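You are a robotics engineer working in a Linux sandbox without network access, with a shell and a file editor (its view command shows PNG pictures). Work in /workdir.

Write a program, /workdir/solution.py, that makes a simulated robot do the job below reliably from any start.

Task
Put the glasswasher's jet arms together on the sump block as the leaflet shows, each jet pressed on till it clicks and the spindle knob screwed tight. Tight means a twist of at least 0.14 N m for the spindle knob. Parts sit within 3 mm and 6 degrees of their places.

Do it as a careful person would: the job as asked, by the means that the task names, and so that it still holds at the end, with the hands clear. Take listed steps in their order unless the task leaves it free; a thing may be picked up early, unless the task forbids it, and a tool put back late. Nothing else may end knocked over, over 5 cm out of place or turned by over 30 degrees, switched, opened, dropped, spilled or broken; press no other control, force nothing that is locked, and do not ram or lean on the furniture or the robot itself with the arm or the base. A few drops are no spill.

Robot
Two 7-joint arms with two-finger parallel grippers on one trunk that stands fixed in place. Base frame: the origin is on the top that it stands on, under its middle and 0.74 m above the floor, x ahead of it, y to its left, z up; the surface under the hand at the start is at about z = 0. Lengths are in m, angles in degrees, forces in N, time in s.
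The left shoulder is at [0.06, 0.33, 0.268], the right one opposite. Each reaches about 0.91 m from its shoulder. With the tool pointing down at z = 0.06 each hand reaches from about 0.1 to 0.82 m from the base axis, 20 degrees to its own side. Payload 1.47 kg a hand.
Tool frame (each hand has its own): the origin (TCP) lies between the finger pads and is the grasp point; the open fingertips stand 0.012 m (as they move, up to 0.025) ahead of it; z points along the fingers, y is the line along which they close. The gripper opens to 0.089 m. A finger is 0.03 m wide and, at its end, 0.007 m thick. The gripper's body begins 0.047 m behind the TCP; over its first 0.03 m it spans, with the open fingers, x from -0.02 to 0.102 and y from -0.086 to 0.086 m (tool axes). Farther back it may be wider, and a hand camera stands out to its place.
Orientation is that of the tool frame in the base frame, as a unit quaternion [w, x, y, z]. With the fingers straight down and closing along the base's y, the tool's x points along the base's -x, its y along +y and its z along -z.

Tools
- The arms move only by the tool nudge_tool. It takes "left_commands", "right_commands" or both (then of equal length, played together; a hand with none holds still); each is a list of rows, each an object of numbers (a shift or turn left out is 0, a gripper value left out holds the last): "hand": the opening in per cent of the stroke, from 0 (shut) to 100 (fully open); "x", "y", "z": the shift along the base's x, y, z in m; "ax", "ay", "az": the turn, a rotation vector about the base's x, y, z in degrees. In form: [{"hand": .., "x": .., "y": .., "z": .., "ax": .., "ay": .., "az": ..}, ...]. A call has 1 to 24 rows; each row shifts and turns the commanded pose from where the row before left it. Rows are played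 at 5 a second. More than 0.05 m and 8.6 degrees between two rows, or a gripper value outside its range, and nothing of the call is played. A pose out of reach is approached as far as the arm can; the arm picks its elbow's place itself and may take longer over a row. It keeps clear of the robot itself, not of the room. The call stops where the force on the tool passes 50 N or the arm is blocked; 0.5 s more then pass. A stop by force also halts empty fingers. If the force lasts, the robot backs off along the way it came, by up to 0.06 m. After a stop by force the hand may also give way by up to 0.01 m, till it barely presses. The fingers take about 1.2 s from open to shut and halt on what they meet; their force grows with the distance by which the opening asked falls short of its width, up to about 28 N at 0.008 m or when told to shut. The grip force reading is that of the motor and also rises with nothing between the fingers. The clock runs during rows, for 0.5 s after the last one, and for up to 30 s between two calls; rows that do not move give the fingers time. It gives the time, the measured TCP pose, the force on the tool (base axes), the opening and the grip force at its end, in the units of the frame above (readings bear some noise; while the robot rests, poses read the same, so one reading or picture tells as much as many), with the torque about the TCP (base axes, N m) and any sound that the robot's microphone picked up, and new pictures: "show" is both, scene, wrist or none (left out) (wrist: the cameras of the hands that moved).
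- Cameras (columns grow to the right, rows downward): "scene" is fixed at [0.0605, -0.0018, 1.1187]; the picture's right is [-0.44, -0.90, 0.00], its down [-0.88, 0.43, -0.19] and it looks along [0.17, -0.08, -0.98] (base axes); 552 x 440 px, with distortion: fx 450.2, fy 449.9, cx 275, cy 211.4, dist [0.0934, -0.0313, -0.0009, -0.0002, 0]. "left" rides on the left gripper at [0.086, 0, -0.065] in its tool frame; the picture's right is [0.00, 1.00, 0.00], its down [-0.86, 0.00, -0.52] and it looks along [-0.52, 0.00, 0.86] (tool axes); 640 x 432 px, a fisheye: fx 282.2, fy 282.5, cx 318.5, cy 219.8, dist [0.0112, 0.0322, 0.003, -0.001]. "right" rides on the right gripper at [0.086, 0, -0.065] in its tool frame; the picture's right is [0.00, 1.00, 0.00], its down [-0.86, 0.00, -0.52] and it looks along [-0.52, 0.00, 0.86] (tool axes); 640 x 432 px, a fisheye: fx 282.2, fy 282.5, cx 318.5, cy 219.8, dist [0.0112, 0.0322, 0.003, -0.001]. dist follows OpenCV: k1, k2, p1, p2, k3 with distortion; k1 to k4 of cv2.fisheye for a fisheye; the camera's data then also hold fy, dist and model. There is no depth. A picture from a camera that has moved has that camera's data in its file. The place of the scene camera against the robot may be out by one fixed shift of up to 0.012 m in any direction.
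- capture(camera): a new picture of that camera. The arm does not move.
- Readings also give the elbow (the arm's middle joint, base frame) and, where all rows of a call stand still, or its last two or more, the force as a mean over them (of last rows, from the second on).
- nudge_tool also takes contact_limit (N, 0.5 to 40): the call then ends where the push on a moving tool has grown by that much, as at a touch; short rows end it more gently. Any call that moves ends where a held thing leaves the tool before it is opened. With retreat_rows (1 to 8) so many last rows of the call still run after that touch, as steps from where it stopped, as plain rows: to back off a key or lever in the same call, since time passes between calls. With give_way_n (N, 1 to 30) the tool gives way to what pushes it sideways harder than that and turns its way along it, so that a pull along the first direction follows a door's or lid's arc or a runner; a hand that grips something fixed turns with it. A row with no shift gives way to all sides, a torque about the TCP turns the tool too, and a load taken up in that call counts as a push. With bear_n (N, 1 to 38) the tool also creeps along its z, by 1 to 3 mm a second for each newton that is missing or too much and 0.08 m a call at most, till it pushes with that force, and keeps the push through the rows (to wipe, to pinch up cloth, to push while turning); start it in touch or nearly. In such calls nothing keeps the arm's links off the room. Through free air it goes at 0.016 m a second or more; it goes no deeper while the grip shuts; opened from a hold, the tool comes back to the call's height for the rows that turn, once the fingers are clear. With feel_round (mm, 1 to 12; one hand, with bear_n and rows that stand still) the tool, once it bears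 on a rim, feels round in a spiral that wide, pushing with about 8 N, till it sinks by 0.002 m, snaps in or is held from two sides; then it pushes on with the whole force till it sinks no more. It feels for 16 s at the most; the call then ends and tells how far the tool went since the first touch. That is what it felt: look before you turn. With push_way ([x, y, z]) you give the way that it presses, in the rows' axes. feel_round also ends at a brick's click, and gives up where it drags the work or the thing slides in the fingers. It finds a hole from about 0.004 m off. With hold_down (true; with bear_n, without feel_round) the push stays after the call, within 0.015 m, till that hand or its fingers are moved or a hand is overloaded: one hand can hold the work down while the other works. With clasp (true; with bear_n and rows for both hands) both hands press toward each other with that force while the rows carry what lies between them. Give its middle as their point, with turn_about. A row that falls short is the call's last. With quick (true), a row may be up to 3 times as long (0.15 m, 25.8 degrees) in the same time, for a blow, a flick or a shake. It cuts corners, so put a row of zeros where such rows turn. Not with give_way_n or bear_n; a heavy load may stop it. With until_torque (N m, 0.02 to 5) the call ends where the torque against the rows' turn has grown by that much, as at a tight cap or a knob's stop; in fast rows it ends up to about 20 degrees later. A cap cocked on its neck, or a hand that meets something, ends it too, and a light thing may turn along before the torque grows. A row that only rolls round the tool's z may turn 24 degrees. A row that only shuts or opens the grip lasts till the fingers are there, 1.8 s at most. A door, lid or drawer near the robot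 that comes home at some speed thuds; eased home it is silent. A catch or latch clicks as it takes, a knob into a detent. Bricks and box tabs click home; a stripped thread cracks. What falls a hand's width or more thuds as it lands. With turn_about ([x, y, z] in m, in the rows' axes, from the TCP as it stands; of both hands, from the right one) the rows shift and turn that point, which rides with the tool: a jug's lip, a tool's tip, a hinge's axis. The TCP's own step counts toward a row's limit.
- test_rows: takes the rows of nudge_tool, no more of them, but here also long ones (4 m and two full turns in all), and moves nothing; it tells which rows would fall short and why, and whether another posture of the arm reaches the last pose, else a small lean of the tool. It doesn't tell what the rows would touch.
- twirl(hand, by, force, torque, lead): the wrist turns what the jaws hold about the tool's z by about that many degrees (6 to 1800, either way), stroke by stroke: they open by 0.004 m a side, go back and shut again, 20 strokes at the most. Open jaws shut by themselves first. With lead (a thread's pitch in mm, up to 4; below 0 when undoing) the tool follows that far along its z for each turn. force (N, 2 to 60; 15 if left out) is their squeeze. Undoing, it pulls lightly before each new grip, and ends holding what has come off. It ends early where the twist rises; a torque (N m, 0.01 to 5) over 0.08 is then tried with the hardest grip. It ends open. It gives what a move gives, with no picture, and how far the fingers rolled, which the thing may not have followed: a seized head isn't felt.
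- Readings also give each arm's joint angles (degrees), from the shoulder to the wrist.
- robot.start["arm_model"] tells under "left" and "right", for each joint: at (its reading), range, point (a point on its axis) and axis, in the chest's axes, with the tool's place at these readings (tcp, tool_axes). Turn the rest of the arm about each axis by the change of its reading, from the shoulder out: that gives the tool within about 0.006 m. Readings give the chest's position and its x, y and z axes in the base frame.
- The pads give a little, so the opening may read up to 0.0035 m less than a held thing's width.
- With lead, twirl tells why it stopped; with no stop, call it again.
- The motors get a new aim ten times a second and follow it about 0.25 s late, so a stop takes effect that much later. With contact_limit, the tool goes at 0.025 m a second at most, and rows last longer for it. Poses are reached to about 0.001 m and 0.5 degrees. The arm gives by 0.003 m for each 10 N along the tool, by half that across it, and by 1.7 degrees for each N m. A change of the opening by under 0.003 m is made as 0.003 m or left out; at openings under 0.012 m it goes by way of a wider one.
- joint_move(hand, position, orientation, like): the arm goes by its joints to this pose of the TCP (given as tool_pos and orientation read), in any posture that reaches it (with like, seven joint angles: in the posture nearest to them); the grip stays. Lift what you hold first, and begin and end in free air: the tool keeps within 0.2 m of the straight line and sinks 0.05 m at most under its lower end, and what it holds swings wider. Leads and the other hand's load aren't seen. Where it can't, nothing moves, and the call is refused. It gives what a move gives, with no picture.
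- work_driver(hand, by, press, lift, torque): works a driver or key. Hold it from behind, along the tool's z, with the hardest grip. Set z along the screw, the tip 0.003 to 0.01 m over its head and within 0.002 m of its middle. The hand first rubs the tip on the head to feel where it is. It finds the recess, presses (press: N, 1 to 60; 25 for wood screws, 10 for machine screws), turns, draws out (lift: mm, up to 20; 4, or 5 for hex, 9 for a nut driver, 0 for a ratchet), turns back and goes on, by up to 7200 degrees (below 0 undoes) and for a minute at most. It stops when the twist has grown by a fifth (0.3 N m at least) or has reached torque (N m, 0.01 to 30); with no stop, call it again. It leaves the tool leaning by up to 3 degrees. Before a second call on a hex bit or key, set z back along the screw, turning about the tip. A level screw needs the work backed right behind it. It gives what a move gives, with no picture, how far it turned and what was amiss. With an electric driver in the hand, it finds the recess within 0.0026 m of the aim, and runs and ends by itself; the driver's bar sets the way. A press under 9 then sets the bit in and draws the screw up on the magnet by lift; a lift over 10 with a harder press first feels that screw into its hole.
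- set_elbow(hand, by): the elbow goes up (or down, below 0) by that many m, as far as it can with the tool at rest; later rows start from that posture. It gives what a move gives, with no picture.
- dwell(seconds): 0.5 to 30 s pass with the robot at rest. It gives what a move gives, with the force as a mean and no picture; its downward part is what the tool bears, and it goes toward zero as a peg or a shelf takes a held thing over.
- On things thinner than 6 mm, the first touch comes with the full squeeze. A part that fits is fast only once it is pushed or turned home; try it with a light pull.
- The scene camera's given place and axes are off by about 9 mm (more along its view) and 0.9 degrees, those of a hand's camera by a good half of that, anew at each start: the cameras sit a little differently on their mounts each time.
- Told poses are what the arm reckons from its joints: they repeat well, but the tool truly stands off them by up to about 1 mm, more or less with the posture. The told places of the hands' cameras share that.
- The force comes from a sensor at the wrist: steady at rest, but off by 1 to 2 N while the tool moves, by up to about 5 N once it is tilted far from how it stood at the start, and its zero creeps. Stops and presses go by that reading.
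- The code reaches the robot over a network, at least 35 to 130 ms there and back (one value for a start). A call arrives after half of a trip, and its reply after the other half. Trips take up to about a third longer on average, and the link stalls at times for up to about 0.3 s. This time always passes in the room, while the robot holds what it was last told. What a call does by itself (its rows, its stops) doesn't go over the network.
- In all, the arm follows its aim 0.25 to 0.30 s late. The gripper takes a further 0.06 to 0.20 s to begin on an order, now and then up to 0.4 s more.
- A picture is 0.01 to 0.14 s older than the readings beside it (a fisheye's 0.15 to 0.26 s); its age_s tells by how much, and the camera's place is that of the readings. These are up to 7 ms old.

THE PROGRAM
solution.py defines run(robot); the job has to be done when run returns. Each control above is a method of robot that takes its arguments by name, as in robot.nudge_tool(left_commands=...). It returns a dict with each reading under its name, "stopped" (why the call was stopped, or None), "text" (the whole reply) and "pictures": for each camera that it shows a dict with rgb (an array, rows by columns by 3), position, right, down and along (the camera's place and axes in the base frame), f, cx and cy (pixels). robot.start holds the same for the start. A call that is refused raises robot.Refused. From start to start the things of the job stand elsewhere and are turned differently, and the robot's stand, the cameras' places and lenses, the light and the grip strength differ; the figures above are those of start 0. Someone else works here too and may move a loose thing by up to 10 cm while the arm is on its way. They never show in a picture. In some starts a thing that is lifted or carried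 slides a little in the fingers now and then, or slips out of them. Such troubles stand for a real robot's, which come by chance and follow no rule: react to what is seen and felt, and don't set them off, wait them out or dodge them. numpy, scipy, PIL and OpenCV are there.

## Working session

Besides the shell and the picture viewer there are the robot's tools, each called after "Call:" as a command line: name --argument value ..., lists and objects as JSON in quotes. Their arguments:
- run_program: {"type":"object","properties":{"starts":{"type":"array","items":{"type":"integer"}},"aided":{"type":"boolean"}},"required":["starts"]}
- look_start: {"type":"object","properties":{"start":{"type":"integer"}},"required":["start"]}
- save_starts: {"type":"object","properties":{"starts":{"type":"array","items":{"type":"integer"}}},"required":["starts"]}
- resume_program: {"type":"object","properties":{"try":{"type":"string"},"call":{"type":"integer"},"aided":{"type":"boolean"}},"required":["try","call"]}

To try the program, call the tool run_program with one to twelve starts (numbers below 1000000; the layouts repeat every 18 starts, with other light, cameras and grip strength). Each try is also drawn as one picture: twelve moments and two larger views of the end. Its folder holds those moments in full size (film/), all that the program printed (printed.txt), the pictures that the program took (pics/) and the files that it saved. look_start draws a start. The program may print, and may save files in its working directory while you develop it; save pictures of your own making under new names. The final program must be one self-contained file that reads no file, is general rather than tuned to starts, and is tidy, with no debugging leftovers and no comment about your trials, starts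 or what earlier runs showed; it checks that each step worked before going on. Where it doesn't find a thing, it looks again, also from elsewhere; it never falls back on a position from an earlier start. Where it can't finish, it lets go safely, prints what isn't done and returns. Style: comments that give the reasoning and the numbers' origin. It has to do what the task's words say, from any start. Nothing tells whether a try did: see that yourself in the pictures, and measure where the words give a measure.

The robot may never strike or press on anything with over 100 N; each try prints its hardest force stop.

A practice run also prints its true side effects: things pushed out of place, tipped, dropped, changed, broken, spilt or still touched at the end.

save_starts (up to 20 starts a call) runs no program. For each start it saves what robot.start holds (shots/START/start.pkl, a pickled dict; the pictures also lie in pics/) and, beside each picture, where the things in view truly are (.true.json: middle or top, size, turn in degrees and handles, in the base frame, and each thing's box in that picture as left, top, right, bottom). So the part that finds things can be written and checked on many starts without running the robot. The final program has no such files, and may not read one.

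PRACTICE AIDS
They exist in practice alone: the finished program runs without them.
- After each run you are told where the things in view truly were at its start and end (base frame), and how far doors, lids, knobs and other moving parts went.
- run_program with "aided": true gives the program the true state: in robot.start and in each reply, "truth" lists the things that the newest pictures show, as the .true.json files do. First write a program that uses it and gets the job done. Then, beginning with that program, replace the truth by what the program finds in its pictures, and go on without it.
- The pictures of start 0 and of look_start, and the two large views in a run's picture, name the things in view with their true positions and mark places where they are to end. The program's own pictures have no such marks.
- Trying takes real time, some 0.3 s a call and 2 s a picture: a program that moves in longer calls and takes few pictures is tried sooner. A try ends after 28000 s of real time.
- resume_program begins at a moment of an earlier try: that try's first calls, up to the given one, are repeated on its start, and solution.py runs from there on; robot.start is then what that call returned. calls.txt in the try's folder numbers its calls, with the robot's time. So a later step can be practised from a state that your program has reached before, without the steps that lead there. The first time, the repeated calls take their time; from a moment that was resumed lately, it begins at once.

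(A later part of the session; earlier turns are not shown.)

```bash
cd /workdir; cat src/i_*.py | head -420
```

```text
# ----------------------------------------------------------------------- the leaflet's steps

@dataclass(frozen=True, eq=False)
class Step:
    """One part to be fitted, `x` along the thing that takes it and with its foot on `level`."""
    kind: object
    x: float
    level: float
    yaw: float = 0.0        # against the block
    arm: "Step" = None      # for a jet, the step that mounts its arm

    @property
    def entry(self):
        """The height at which its foot first meets what takes it."""
        if self.arm:
            return self.level + NIPPLE_HEIGHT
        return BLOCK_TOP if self.kind in WELLS else SPINDLE_TOP

    @property
    def release(self):
        """The height of its foot when it is let go.

        Below 0.088 the gripper's body would land on the spindle, so from there a part slides down.
        Under a jet, its arm rocks over the rim of the part below, 15 mm from the spindle.
        """
        if self.arm:
            return self.level - (abs(self.x) - 0.015) * math.tan(math.radians(self.arm.kind.play))
        if self.kind is KNOB:
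            return THREAD_START
        return self.level if self.x else max(self.level, 0.088)


def jet_steps(kind, arm):
    return [Step(kind, side * x, arm.level + arm.kind.height, arm=arm)
            for x in arm.kind.nipples for side in (1, -1)]


# Each level on the spindle is the one below plus the height of the part on it.
WASH = Step(WASH_ARM, 0, 0.075)
RINSE = Step(RINSE_ARM, 0, 0.117, yaw=90)
STEPS = [Step(PIPE, WELLS[PIPE][0], WELL_FLOOR), Step(FILTER, WELLS[FILTER][0], WELL_FLOOR),
         Step(RING, 0, BOSS_TOP), WASH, *jet_steps(BLUE_JET, WASH), Step(SPACER, 0, 0.095),
         RINSE, *jet_steps(RED_JET, RINSE), Step(RING, 0, 0.131), Step(KNOB, 0, 0.141)]

# A lean lets a hand reach nearer to its shoulder or farther from it. At 33 and -60 degrees its
# body all but touches the bench. Parts are fitted with a slight one wherever that will do.
LEANS = (0, 8, -8, 15, -15, 22, -22, 28, 33, -45, -55)
FITTING_LEANS = LEANS[:5]
STEEPEST = -60


def strain(hand, pos, lean=0):
    """How awkward a place is for a hand, which is at its best upright and 0.4 m from its shoulder."""
    reach = np.linalg.norm((pos - hand.arm.shoulder)[..., :2], axis=-1)
    return np.maximum(np.abs(reach - 0.4), 0.1) + abs(lean) / 30


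class Scene:
    """What is known of the bench, and the ways in which the hands can work on it."""

    def __init__(self, hands):
        self.hands = hands
        self.block = self.leaflet = self.fixed = None
        self.parked = {hand: parking(hand) for hand in hands}
        self.yaws = []          # the block's, as each look has shown it
        self.loose = []
        self.done = []          # the steps whose parts are on the block
        self.clicked = []       # those of them whose jets have clicked
        self.stopovers = []     # where parts have been set down during the present step
        self.barred = set()     # (step or loose part, hand, lean) that the robot refused
        self.turned = {WASH: 0.0, RINSE: 0.0}       # how far each arm has turned off its place

    def seat(self, step):
        """A step's part as it sits once it is fitted."""
        base = self.seat(step.arm) if step.arm else self.block
        return standing(step.kind, vec(base.carry(vec(step.x, 0, 0))[:2], step.level),
                        base.yaw + step.yaw + self.turned.get(step, 0))

    def tilt(self, step):
        """How a part has to be tilted to go on straight: a jet, like its arm under the push."""
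        play = math.copysign(step.arm.kind.play, step.x) if step.arm else 0
        return Rotation.from_rotvec(play * self.seat(step).rot[:, 1], degrees=True).as_matrix()

    def note_yaw(self, yaw):
        """A picture may take the block's base plate for its top and be a degree out; the median is not."""
        self.yaws.append(self.yaws[0] + wrap(yaw - self.yaws[0]))
        self.block.rot = turn("z", np.median(self.yaws))

    def fitted(self, but=None):
        return [self.seat(step) for step in self.done if step is not but]

    def spindle(self):
        return standing(SPINDLE, self.block.pos)

    def needed(self, kind):
        return kind.count - sum(step.kind is kind for step in self.done)

    def missing(self):
        return [kind for kind in (WASH_ARM, RINSE_ARM) + ROUND_KINDS
                if len(self.parts(kind)) < self.needed(kind)]

    def parts(self, kind):
        return [part for part in self.loose if part.kind is kind]

    def other(self, hand):
        return self.hands[hand is self.hands[0]]

    def handiest(self, pos):
        return sorted(self.hands, key=lambda hand: strain(hand, pos))

    def obstacles(self, hand, part=None, step=None):
        """All that is in a hand's way, but for that loose part and the part of that step."""
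        # For a part that lies on the block, the fingertips have to come close to its top.
        sunk = 0.004 if part and part.floor else 0
        things = [Thing("block", self.block.pos - sunk * UP, self.block.rot)]
        things += [thing for thing in self.loose if thing is not part]
        idle = self.other(hand)
        return np.vstack([self.fixed, resting_arm(idle.arm, self.parked[idle])]
                         + [surface(thing) for thing in things + self.fitted(step)])

    def find_all(self, views):
        """Takes in a round of pictures; tells whether they show the block and the leaflet."""
        views = [view.past(self.fitted()) for view in views]
        # Close looks and touch have told the block's place better than these pictures can.
        stays = self.block and fit_block(views, self.block, 0)[1] > 0.3
        block = self.block if stays else find_block(views, self.block)
        leaflet = self.leaflet or find_leaflet(views)
        if not block or not leaflet:
            return False
        self.block, self.leaflet, self.yaws = block, leaflet, self.yaws if stays else [block.yaw]
        self.fixed = np.vstack([fixtures(self.hands, find_bench(views)), surface(leaflet)])
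        self.parked = {hand: parking(hand, self.fixed) for hand in self.hands}
        self.find_loose(views)
        return True

    def find_loose(self, views):
        of_bench = [view.past(view.screens + [self.block]) for view in views]
        arms = [find_jet_arm(of_bench, kind) for kind in (WASH_ARM, RINSE_ARM) if self.needed(kind)]
        self.loose = [arm for arm in arms if arm]
        # What clearly matches a standing part is taken for one, till a close look tells otherwise.
        self.add_round(of_bench, 0.5, fallen=False)
        landed = find_on_block(views, self.block, self.fitted(),
                               [kind for kind in ROUND_KINDS if kind in self.missing()])
        self.loose += [landed] if landed else []
        self.add_round(of_bench, 0.4, fallen=True)

    def add_round(self, views, least, fallen):
        """Looks on the bench for the turned parts that are still missing."""
        flanges = [standing(FLANGE, hand.arm.shoulder * (1, 1, 0)) for hand in self.hands]
        taken = [self.block, self.leaflet, *flanges, *self.loose]
        rated = [pair for kind in ROUND_KINDS if kind in self.missing()
                 for pair in find_round(views, kind, (0,) + kind.tilts * fallen, taken, least)]
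        # The pipe and the knob are both black, so the best matches of all kinds choose first.
        for _, part in sorted(rated, key=lambda pair: -pair[0]):
            if part.kind in self.missing() and not any(covers(other, part.middle) for other in self.loose):
                self.loose.append(part)

    def ways_to_pick(self, part, hand, lean, also=(), along=0.0, askew=0, stretch=0.5):
        """Ways to a part past all obstacles and those `also` given.

        An arm may be taken so far `along` from its hub, and a fallen part so many degrees `askew`.
        """
        if (part, hand, lean) in self.barred:
            return
        obstacles = np.vstack([self.obstacles(hand, part), *also])
        spot = Thing(part.kind, part.carry(vec(along, 0, 0)), part.rot)
        any_yaw = isinstance(part.kind, Round) and not part.fallen
        yaws = range(0, 360, 10) if any_yaw else part.yaw + askew + vec(180, 0)
        # A part is found to within a millimetre, so a tight spot may be entered with 3 mm a side.
        for gap, stretched in ((0.006, 0), (0.003, 0), (0.003, stretch)):
            poses = [(*grip_pose(spot, yaw, lean, stretched), 0) for yaw in yaws]
            yield from approaches(hand, in_sight(spot, poses, obstacles),
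                                  girth(part, *poses[0][:2]) + 2 * gap, obstacles)

    # A plan is a part, the ways to pick it, and the lean at which to set it down again, if at all.

    def plans_to_right(self, part):
        return self.plans_to_roll(part) if isinstance(part.kind, JetArm) else self.plans_to_raise(part)

    def plans_to_roll(self, arm):
        """A fallen arm is taken by its faces, and rolled over as it is set down."""
        opening = arm.kind.height + 0.013
        poses = [(*face_pose(arm, side, opening), 0) for side in (0, 180)]
        for hand in self.handiest(arm.pos):
            yield arm, approaches(hand, poses, opening, self.obstacles(hand, arm)), 0

    def plans_to_raise(self, part):
        """A fallen part is taken with its top toward the camera and set down with the camera high.

        That turns it by up to 75 degrees, and from there it rocks onto its foot by itself. One that
        has fallen beyond its side is first laid on its side.
        """
        by = part.tilt - 90 if part.tilt > 100 else 90
        # The raised corner of a leaning finger has to stay under the part's axis.
        leans = (15, 8) if part.kind.radius > 0.01 else (8, 0)
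        for gap, lean, hand in product((0.006, 0.003), leans, self.hands):
            obstacles = self.obstacles(hand, part)
            poses = in_sight(part, [(*righting_pose(part, lean), 0)], obstacles)
            ways = approaches(hand, poses, 2 * (part.kind.radius + gap), obstacles)
            yield part, ways, max(lean - by, STEEPEST)

    def plans_to_shift(self, part):
        """Any grip will do to move a part to a better place; the surest come first."""
        if isinstance(part.kind, JetArm):
            # The grip bears an arm's weight up to 8 cm from its hub.
            grips = [dict(along=along) for along in (0, 0.05, -0.05, 0.08, -0.08)]
        else:
            # A part that has rolled up against something can still be taken by its ends.
            grips = [dict(stretch=stretch, askew=askew) for stretch in (0.5, 1)
                     for askew in ((0, 90, 20, -20, 70, 110) if part.fallen else (0,))]
        for grip, lean, hand in product(grips, LEANS, self.handiest(part.pos)):
            yield part, self.ways_to_pick(part, hand, lean, **grip), lean

    def plans_to_fetch(self, step, holds):
        """Taking a part so that it can be fitted comes first, then what would make that possible."""
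        parts, seat = self.parts(step.kind), self.seat(step)
        choices = [(part, hand, lean) for part in parts if not part.fallen for hand, lean in holds]
        choices.sort(key=lambda choice: strain(choice[1], choice[0].pos, choice[2])
                     + strain(choice[1], seat.pos))
        return chain(((choice[0], self.ways_to_pick(*choice), None) for choice in choices),
                     *(self.plans_to_right(part) for part in parts if part.fallen),
                     *map(self.plans_to_shift, parts))

    def ways_to_seat(self, step, hand, load):
        seat = self.seat(step)
        foot, poses = vec(seat.pos[:2], step.release), []
        for turned in (0, 180) if isinstance(step.kind, JetArm) else range(0, 360, 10):
            # A jet is best held with the fingers on either side of its arm, away from the others.
            penalty = abs(wrap(turned, 180)) / 10 if step.arm else 0
            poses.append((*tool_pose(load, foot, seat.yaw + turned, self.tilt(step)), penalty))
        return approaches(hand, poses, 2 * step.kind.radius + 0.011,
                          self.obstacles(hand, step=step.arm))

    def holds_for(self, step):
        """The hands and leans with which a step's part could be fitted."""
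        refused = {hand for barred, hand, _ in self.barred if barred is step}
        for hands, leans in product(([hand for hand in self.hands if hand not in refused], self.hands),
                                    (FITTING_LEANS, LEANS[:7])):
            holds = [(hand, lean) for lean in leans for hand in hands
                     if (step, hand, lean) not in self.barred
                     and any(self.ways_to_seat(step, hand, load_of(step.kind, lean)))]
            if holds:
                break
        return holds

    def ways_to_tamp(self, step):
        """Ways down onto a jet's top. Flat fingertips keep it straight, so lean counts the most."""
        for lean, hand in product(LEANS[:9], self.handiest(self.seat(step).pos)):
            yield from self.ways_to_seat(step, hand, under_fingertips(step.kind, lean))

    def ways_to_twirl(self, step):
        for hand in self.handiest(self.block.pos):
            yield from self.ways_to_seat(step, hand, load_of(step.kind, 0))

    def ways_to_straddle(self, step):
        """Ways down with a finger on either side of a mounted arm's end, where it ought to be."""
        kind, hub, yaw = step.kind, self.seat(step).pos, self.block.yaw + step.yaw
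        along = kind.reach - 0.03
        off = along * math.radians(abs(self.turned[step]))
        opening = min(kind.width_at(along) + 2 * (off + 0.01), STROKE)
        ends = [standing(kind, hub + along * heading(way), way) for way in (yaw, yaw + 180)]
        for hand, end, lean in sorted(product(self.hands, ends, FITTING_LEANS),
                                      key=lambda entry: strain(entry[0], entry[1].pos, entry[2])):
            # With the camera facing the hub, the picture shows the whole arm and the block.
            poses = [(*grip_pose(end, end.yaw + 180, lean), 0), (*grip_pose(end, end.yaw, lean), 5)]
            yield from approaches(hand, poses, opening, self.obstacles(hand, step=step))

    def ways_to_set_down(self, hand, lean, holds):
        """Ways to free places where the load can be righted or taken with one of the `holds`."""
        load, kind, obstacles = hand.load, hand.load.kind, self.obstacles(hand)
        low = obstacles[obstacles[:, 2] < 0.2]
        places = np.mgrid[0.12:0.6:0.03, -0.6:0.6:0.03, 0:1].reshape(3, -1).T
        room = np.array([(np.hypot(*(low[:, :2] - place[:2]).T) - low[:, 3]).min() for place in places])
        # The jet arms will sweep 0.14 m round the spindle; a hand needs 5 cm more to come down.
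        room = np.minimum(room, np.linalg.norm(places - self.block.pos, axis=1) - 0.15)
        effort = strain(hand, places) + np.min([strain(taker, places, lean) for taker, lean in holds], 0)
        # Where the robot has refused the next grip, the part must not come back to the same place.
        effort += sum(0.3 * (np.linalg.norm(places - used, axis=1) < 0.07) for used in self.stopovers)
        for index in np.argsort(0.2 * effort - np.minimum(room, 0.08))[:60]:
            place = places[index]
            if room[index] < kind.radius + 0.015 or covers(self.leaflet, place):
                continue
            poses = [(*landing_pose(load, hand.width, place, yaw, lean), 0) for yaw in range(0, 360, 15)]
            for way in approaches(hand, poses, hand.width + 0.011, obstacles, 0.006):
                part = settled(Thing(kind, place, way.rot @ load.rot))
                onward = ((ways for _, ways, _ in self.plans_to_right(part)) if part.fallen
                          else (self.ways_to_pick(part, *hold) for hold in holds))
                if clearance(obstacles, way.pos, way.rot, load_box(load)) > 0.02 and any(map(any, onward)):
                    yield way
                    break

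    def in_the_way(self, step):
        """Loose parts that no hand could come down on once this step's arm is on the spindle."""
        seat = self.seat(step)
        # The arm turns a few degrees as it is worked on, and its jets stand on top of it.
        arm = [surface(standing(step.kind, seat.pos + rise * UP, seat.yaw + turned))
               for turned in (-8, 0, 8) for rise in (0, 0.012)]
        return [part for part in self.loose if part.kind is not step.kind
                and apart(part.pos, seat.pos) < 0.25
                and not any(any(self.ways_to_pick(part, hand, lean, arm))
                            for lean in LEANS[:3] for hand in self.hands)]
```

```bash
cd /workdir; cat src/h_room.py; cat dev/t_plan.py; cat dev/lib.py
```

```text
# ---------------------------------------------------------------------------- keeping clear
# What is in the way is kept as balls, rows of (x, y, z, radius); most are bare points.

def balls(points, radius=0.0):
    points = np.reshape(points, (-1, 3))
    return np.c_[points, np.full(len(points), radius)]


def face(half_length, half_width, z):
    """Points all over a level rectangle, too close together for a fingertip to get between them."""
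    x, y = (np.linspace(-half, half, 2 + int(2 * half / 0.01)) for half in (half_length, half_width))
    return np.array(list(product(x, y, [z])))


def surface(thing):
    """Points on a thing wherever a hand that comes from above could meet it."""
    kind = thing.kind
    if isinstance(kind, Round):
        radii, heights = np.array(kind.profile, float).T / 1000
        levels = np.union1d(heights, np.arange(0, kind.height, 0.012))
        points = [arc(np.interp(z, heights, radii), z, count=24)[:, 0] for z in levels]
    elif isinstance(kind, JetArm):
        top = np.vstack([arm_edges(kind)[:, 0],
                         face(kind.reach + CAP_LENGTH, kind.half_widths[1], kind.height)])
        points = [top, top * (1, 1, 0)] if thing.fallen else [top]
    elif kind == "block":
        points = [face(*BLOCK_HALF, BLOCK_TOP), face(*np.add(BLOCK_HALF, PLATE_RIM), PLATE_TOP),
                  arc(0.021, BOSS_TOP)[:, 0],
                  *(arc(0.006, z, count=8)[:, 0] for z in np.arange(SPINDLE_TOP, BOSS_TOP, -0.01))]
    else:
        half = vec(0, LEAFLET_WIDTH / 2, 0)
        slope = np.linspace(vec(0, 0, 0.004), vec(LEAFLET_DEPTH, 0, LEAFLET_HEIGHT), 40)
        points = [np.linspace(at - half, at + half, 36) for at in slope]
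    return balls(thing.carry(np.vstack(points)))


def post(pos, foot, radius, top):
    """An upright post with a wider foot, given as its radius and height."""
    shaft = pos + np.outer(np.arange(0, top, 0.015), UP)
    return np.vstack([balls(pos + arc(*foot, count=60)[:, 0]), balls(shaft, radius)])


def fixtures(hands, bench):
    """The walls at the bench's edges, the camera mast and the arms' own bases, as pictures show them."""
    far, right, left = bench
    corners = [vec(-0.1, right, 0), vec(far, right, 0), vec(far, left, 0), vec(-0.1, left, 0)]
    found = [balls(line(a + z * UP, b + z * UP, int(apart(a, b) / 0.025))[:, 0])
             for a, b in zip(corners, corners[1:]) for z in np.arange(0.02, 0.7, 0.04)]
    found.append(post(np.zeros(3), (0.05, 0.05), 0.035, 0.8))
    for hand in hands:
        # A base is 64 mm in radius, but the robot's own control keeps off it, and more so higher up.
        base = post(hand.arm.shoulder * (1, 1, 0), (FLANGE.radius, FLANGE.height), 0.068, 0.3)
        base[base[:, 2] > 0.1, 3] += 0.005
        found.append(base)
    return np.vstack(found)


def load_box(load):
    points = surface(load)[:, :3]
    low, high = points.min(0), points.max(0)
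    return [(low[0], high[0], low[1], high[1], high[2])]


def clearance(obstacles, pos, rot, boxes):
    """The least distance between boxes in the tool frame and the obstacles, up to 5 cm."""
    local = (obstacles[:, :3] - pos) @ rot
    # The gripper is 0.16 m long; what lies farther back only matters to the arm.
    near = (np.abs(local[:, :2]) < 0.25).all(1) & (local[:, 2] > -0.16)
    x, y, z = local[near].T[:, :, None]
    x0, x1, y0, y1, front = np.transpose(boxes)
    gaps = np.maximum([np.maximum(x0 - x, x - x1), np.maximum(y0 - y, y - y1), z - front], 0)
    return (np.linalg.norm(gaps, axis=0) - obstacles[near, 3:]).min(initial=0.05)


def links(arm, joints):
    """Balls along an arm from its elbow to its gripper; its tubes and joints are 0.11 m thick."""
    tcp, tool, points, _ = arm.forward(joints)
    # The motor that rolls the gripper stands out behind the wrist, to 0.32 m from the TCP.
    bends = points[3], points[5], tcp - 0.265 * tool[:, 2], points[6]
    return balls(np.vstack([np.linspace(a, b, 2 + int(np.linalg.norm(a - b) / 0.06))
                            for a, b in zip(bends, bends[1:])]), 0.055)


def arm_clearance(obstacles, arm, joints):
    own = links(arm, joints)
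    underside = (own[:, 2] - own[:, 3]).min()
    # The arm is bound to stand close to its own base, and keeps clear of that by itself.
    high = obstacles[(obstacles[:, 2] + obstacles[:, 3] > underside - 0.05)
                     & (np.hypot(*(obstacles[:, :2] - arm.shoulder[:2]).T) > 0.01)]
    # Bare points count as 2 cm thick: those of a wall are far apart, and known to 1 cm only.
    gaps = np.linalg.norm(high[:, None, :3] - own[:, :3], axis=-1) - np.maximum(high[:, 3:], 0.02) - own[:, 3]
    return gaps.min(initial=underside)


def parking(hand, walls=None):
    """Joints that fold an arm away, as far to its own side as the walls allow, if they are known."""
    for swing in (10,) if walls is None else (65, 50, 35, 20, 10):
        yaw = swing if hand.side == "left" else -swing
        pos, rot = vec(hand.arm.shoulder[:2], 0.33) + 0.27 * heading(yaw), pointing_down(yaw + 180)
        if swing == 10 or clearance(walls, pos, rot, gripper_boxes(STROKE)) > 0.03:
            return hand.arm.solve(pos, rot)


def resting_arm(arm, joints):
    """An arm as an obstacle to the other one, with its gripper and camera."""
    pos, rot, points, axes = arm.forward(joints)
    gripper = [pos + rot @ vec(x, 0, z) for x, z in ((0, -0.02), (0, -0.1), (0.06, -0.08))]
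    # The shoulder's and the elbow's motors stand out sideways from the upper arm.
    upper = [np.linspace(arm.shoulder, points[3], 7) + side * axes[1] for side in (-0.06, 0, 0.06)]
    # The robot's own control wants some room between its arms.
    return np.vstack([balls(upper, 0.058), links(arm, joints), balls(gripper, 0.075)]) + (0, 0, 0, 0.008)


def lowest(pos, rot, boxes):
    """The height of the boxes' lowest corner."""
    x0, x1, y0, y1, front = np.transpose(boxes)
    corners = np.array([(x, y, front) for x in (x0, x1) for y in (y0, y1)])
    return pos[2] + np.einsum("i,cib->cb", rot[2], corners).min()


# A swing by the joints may sink 5 cm; from this height it still clears the spindle with the
# longest load. The lower ones are for the edge of an arm's reach.
TRAVEL_HEIGHTS = (0.29, 0.25, 0.22)


def way_out(rot):
    """How a hand draws back for each metre that it rises: along its own axis, if that is steep."""
    back = -rot[:, 2]
    return vec(back[:2] / max(back[2], 2 * math.hypot(*back[:2])), 1)


@dataclass
class Approach:
    """A way for a hand to come down to a pose in a straight line."""
    hand: Hand
    pos: np.ndarray
    rot: np.ndarray
    posture: np.ndarray     # the joints at travel height
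    opening: float
    room: float             # between the hand and the nearest obstacle, up to 12 mm

    def back(self, rise):
        """The place on the way in that lies so much higher."""
        return self.pos + rise * way_out(self.rot)


def posture_over(arm, pos, rot):
    """The joints that hold the tool at travel height, drawn back from a pose."""
    for height in TRAVEL_HEIGHTS:
        joints = arm.solve(pos + (height - pos[2]) * way_out(rot), rot)
        if joints is not None:
            return joints
    return None


def approaches(hand, poses, opening, obstacles, least=0.002):
    """The poses that a hand can come down to with this opening, the best first.

    `poses` are (place, axes, penalty); a penalty of 1 weighs as much as 1 mm less room.
    """
    rated, boxes = [], gripper_boxes(opening)
    for pos, rot, penalty in poses:
        # The wrist is in the middle of its range when the camera looks back at the shoulder.
        roll = abs(wrap(yaw_of(rot) - bearing(hand.arm.shoulder - pos)))
        if roll < 165 and apart(pos, hand.arm.shoulder) < 0.85 and lowest(pos, rot, boxes[10:]) > 0.008:
            room = min(clearance(obstacles, pos, rot, boxes), 0.012)
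            if room >= least:
                rated.append((penalty + roll / 60 - 1000 * room, pos, rot, room))
    for _, pos, rot, room in sorted(rated, key=lambda entry: entry[0]):
        joints = hand.arm.solve(pos, rot)
        posture = None if joints is None else posture_over(hand.arm, pos, rot)
        way = Approach(hand, pos, rot, posture, opening, room)
        if (way.posture is not None
                and min(arm_clearance(obstacles, hand.arm, at) for at in (joints, way.posture)) > 0.005
                and min(clearance(obstacles, way.back(rise), rot, boxes)
                        for rise in np.arange(0.03, 0.2, 0.03)) >= least):
            yield way


# A part is looked at with the fingertips this high, where nothing can touch them even if it has moved.
LOOKING_HEIGHT = 0.07


def in_sight(part, poses, obstacles):
    """Those poses on the way to which nothing taller than a loose part hides this one from the camera."""
    tall = obstacles[obstacles[:, 2] > 0.055, :3] - part.middle
    for pos, rot, penalty in poses:
        sight = pos + LOOKING_HEIGHT * way_out(rot) + rot @ CAMERA_PLACE - part.middle
        along = np.clip(tall @ sight / (sight @ sight), 0, 1)
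        if np.linalg.norm(tall - np.outer(along, sight), axis=1).min() > 0.011:
            yield pos, rot, penalty


def grip_pose(part, yaw, lean=0.0, stretch=0.0):
    """Where the tool has to stand to hold a part.

    A leaning finger comes down on one corner, so the part is taken nearer to that corner. With a
    `stretch` of 1 it is taken as far toward the other corner as the pads still cover it, and a
    little lower to make up for that. A steep lean is chosen for want of room, and always stretches.
    """
    rot, slant = pointing_down(yaw, lean), abs(math.sin(math.radians(lean)))
    low = part.floor + 0.0015 if part.fallen else part.pos[2] + part.kind.grip
    cover = part.middle[2] - part.floor if part.fallen else 0.006
    stretch = 1 if abs(lean) > 25 and not part.fallen else stretch
    low = np.interp(stretch, (0.5, 1), (low, max(low - 0.0015, part.floor + 0.0005)))
    along = np.interp(stretch, (0, 1), (0.0165 - 0.014 * min(abs(lean) / 35, 1),
                                        min(cover / max(slant, 0.01), 0.029)))
    on_pads = vec((0.0165 - along) * (1 if lean >= 0 else -1), 0, tip_lead(2 * part.kind.radius))
    return vec(part.middle[:2], low + along * slant) - rot @ on_pads, rot


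def righting_pose(part, lean):
    """A grip on a fallen part that leaves its foot standing out, so that it can be set down on it."""
    pos, rot = grip_pose(part, part.yaw + 180, lean)
    along = 0.012 + math.sin(math.radians(part.tilt)) * max(0.0045, part.kind.height - 0.024)
    tips = part.pos + along * heading(part.yaw)
    return vec((tips - rot[:, 2] * tip_lead(2 * part.kind.radius))[:2], pos[2]), rot


def face_pose(arm, side, opening):
    """A grip on a fallen arm's hub by its two faces, from the rim that is uppermost.

    The hand can roll by about 45 degrees before the links of its lower finger touch the bench.
    """
    axes = turn("z", arm.yaw) @ turn("x", min(arm.tilt, 135))
    rot = axes @ turn("x", -90) @ pointing_down(side)
    # The finger on the top face passes 4 mm from the rim, and is 7 mm thick.
    pad = arm.carry(vec(0, arm.kind.radius, arm.kind.height)) + 0.004 * axes[:, 2]
    depth = min(arm.kind.radius, (pad[2] + 0.007 * axes[2, 2] - 0.001) / -rot[2, 2])
    return pad - opening / 2 * axes[:, 2] + (depth - tip_lead(opening)) * rot[:, 2], rot


def girth(part, pos, rot):
    """How wide a part is between the fingers of a tool in this pose."""
    if part.fallen:
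        return np.ptp(surface(part)[:, :3] @ rot[:, 1])
    kind, beyond = part.kind, abs(part.local(pos)[0]) - 0.0165
    return kind.width_at(beyond) if isinstance(kind, JetArm) and beyond > kind.radius else 2 * kind.radius


def landing_pose(load, width, pos, yaw, lean):
    """Where the tool has to stand for its load to touch the bench with its foot over a place."""
    rot = pointing_down(yaw, lean)
    if isinstance(load.kind, JetArm) and abs(load.rot[1, 2]) > 0.7:
        # Held by its faces, an arm is rolled toward its bottom, onto which it topples from 65 degrees.
        rot = rot @ turn("x", -math.copysign(48, load.rot[1, 2]))
    drop = min(load.pos @ rot[2], (surface(load)[:, :3] @ rot[2]).min(),
               lowest(np.zeros(3), rot, gripper_boxes(width)[:10]) - 0.001)
    return vec((pos - rot @ load.pos)[:2], -drop), rot


def tool_pose(load, pos, yaw, tilt=np.eye(3)):
    """Where the tool has to stand for its load to stand at a place, upright or so tilted."""
    rot = tilt @ turn("z", yaw) @ load.rot.T
    return pos - rot @ load.pos, rot


def under_fingertips(kind, lean):
    """A part as it stands to a hand that presses on its top with shut fingers and this lean."""
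    rot = pointing_down(0, lean)
    # Leaning fingers press with their lower corner; off the part's axis that would make it jam.
    contact = rot @ vec(0.014 * np.sign(lean), 0, tip_lead(0))
    return standing(kind, (0, 0, 0)).seen_from(kind.height * UP - contact, rot)


def load_of(kind, lean):
    """How a part will sit in a hand that takes it with this lean."""
    part = standing(kind, (0, 0, 0))
    return part.seen_from(*grip_pose(part, 0, lean))


exec(open('dev/lib.py').read())
class R: pass
KINDS={k.name:k for k in ROUND_KINDS+(WASH_ARM,RINSE_ARM)}
BL={}
def world(s):
    r=R(); r.start=pickle.load(open(f'shots/{s}/start.pkl','rb'))
    T=truth(s); parts=[standing(KINDS[t['name']],[*t['centre'][:2],0],t['yaw']) for t in T if t['name'] in KINDS]
    return r,parts
if __name__=='__main__':
  for s in range(18):
    r,parts=world(s); hands=[Hand(r,h) for h in ('left','right')]
    bp={6:(0.325,-0.217),10:(0.224,-0.167),13:(0.273,-0.319)}.get(s,(0.325,-0.168))
    blk=standing('block',[*bp,0],-90); lf=standing('leaflet',[0.5,-0.17,0],0)
    fx=np.vstack([fixtures(hands,(0.72,-0.74,0.64)),surface(blk)])
    o=[]; t0=time.time()
    for p in parts:
        obs=np.vstack([fx]+[surface(q) for q in parts if q is not p]); res=[]
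        for lean in (0,8,15,22,28,33):
            for h in hands:
                yaws=range(0,360,10) if isinstance(p.kind,Round) else (p.yaw,p.yaw+180)
                a=next(approaches(h,[(*grip_pose(p,y,lean),0) for y in yaws],gripper_boxes(2*p.kind.radius+0.012),obs),None)
                if a: res.append('%s%d/%.0f'%(h.side[0],lean,a.room*1e3))
            if res: break
        if not res or lean>0 or max(int(x.split('/')[1]) for x in res)<8: o.append('%s(%.2f,%.2f) %s'%(p.kind.name[:4],*p.pos[:2],' '.join(res) or 'NONE'))
    print(s,'; '.join(o),'t=%.0f'%(time.time()-t0))
import glob,pickle,time,json,sys
for f in sorted(glob.glob('/workdir/src/*.py')): exec(compile(open(f).read(),f,'exec'))
def mk(r,h,mount=np.zeros(6)):
    q=r[h+'_orientation']; return View(r['pictures'][h],np.array(r[h+'_tool_pos']),Rotation.from_quat([*q[1:],q[0]]).as_matrix(),r[h+'_width'],mount)
def survey_views(run,verbose=False):
    out=[]
    for h in ('left','right'):
        vs=[mk(pickle.load(open(f,'rb')),h) for f in sorted(glob.glob(f'{run}/snap*_{h}_sv.pkl'))]
        m,q=calibrate(vs)
        if verbose: print(run,h,np.round(m*([1e3]*3+[57.3]*3),2),round(q,2))
        for v in vs: v.set_mount(m)
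        out+=vs
    return out
def truth(start):
    seen={}
    for c in ['scene','left','right']:
        for th in json.load(open(f'/workdir/shots/{start%18}/pics/000_{c}.true.json'))['things']: seen[(th['name'],tuple(th['centre']))]=th
    return list(seen.values())
def save(name,im): cv2.imwrite(f'/workdir/view/{name}.png',np.clip(im,0,255).astype(np.uint8)[...,::-1] if im.ndim==3 else np.clip(im,0,255).astype(np.uint8))
import re
def mounts(run):
    out={}
    for l in open(run+'/log.txt'):
        m=re.match(r'mount (\w+) \[(.*)\]',l)
        if m: out[m[1]]=np.array(m[2].split(),float)/([1e3]*3+[57.3]*3)
    return out
def snap(run,n,mrun=None):
    f=glob.glob(f'{run}/snap_{n:03d}_*.pkl')[0]; h='left' if 'left' in f.split('/')[-1] else 'right'
    r=pickle.load(open(f,'rb')); v=mk(r,h,mounts(mrun or run)[h]); v.truth=r.get('truth'); v.raw=r['pictures'][h]['rgb']; return v
def crop(v,at,size=90,zoom=4,things=(),gain=1.5,edges=None):
    u,w=v.project(np.array(at,float)).astype(int); pad=cv2.copyMakeBorder(v.raw,300,300,300,300,cv2.BORDER_CONSTANT)
    sx,sy=(size,size) if np.isscalar(size) else size
    im=pad[w+300-sy:w+300+sy,u+300-sx:u+300+sx].astype(np.float32)
    im=(255*np.clip(im*gain/255,0,1)**0.8).astype(np.uint8); im=cv2.resize(im,None,fx=zoom,fy=zoom,interpolation=cv2.INTER_CUBIC)
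    for t in things:
        e=t.carry((edges or edges_of)(t,v))[:,0]; e=e[v.sees(e)]
        for p in v.project(e): cv2.circle(im,(int(((p[0]-u+sx+0.5)*zoom-0.5)*4),int(((p[1]-w+sy+0.5)*zoom-0.5)*4)),4,(255,0,255),-1,cv2.LINE_AA,2)
    return im
def pic(run,name,mount,width):
    """A view from a try's own pics folder."""
    j=json.load(open(f'{run}/pics/{name}.json')); j['rgb']=cv2.imread(f'{run}/pics/{name}.png')[...,::-1].copy()
    cam=np.array([j['right'],j['down'],j['along']]).T; rot=Rotation.from_matrix(cam@CAMERA_AXES.T).as_matrix()
    v=View(j,np.array(j['position'])-rot@CAMERA_PLACE,rot,width,mount); v.raw=j['rgb']; return v
```

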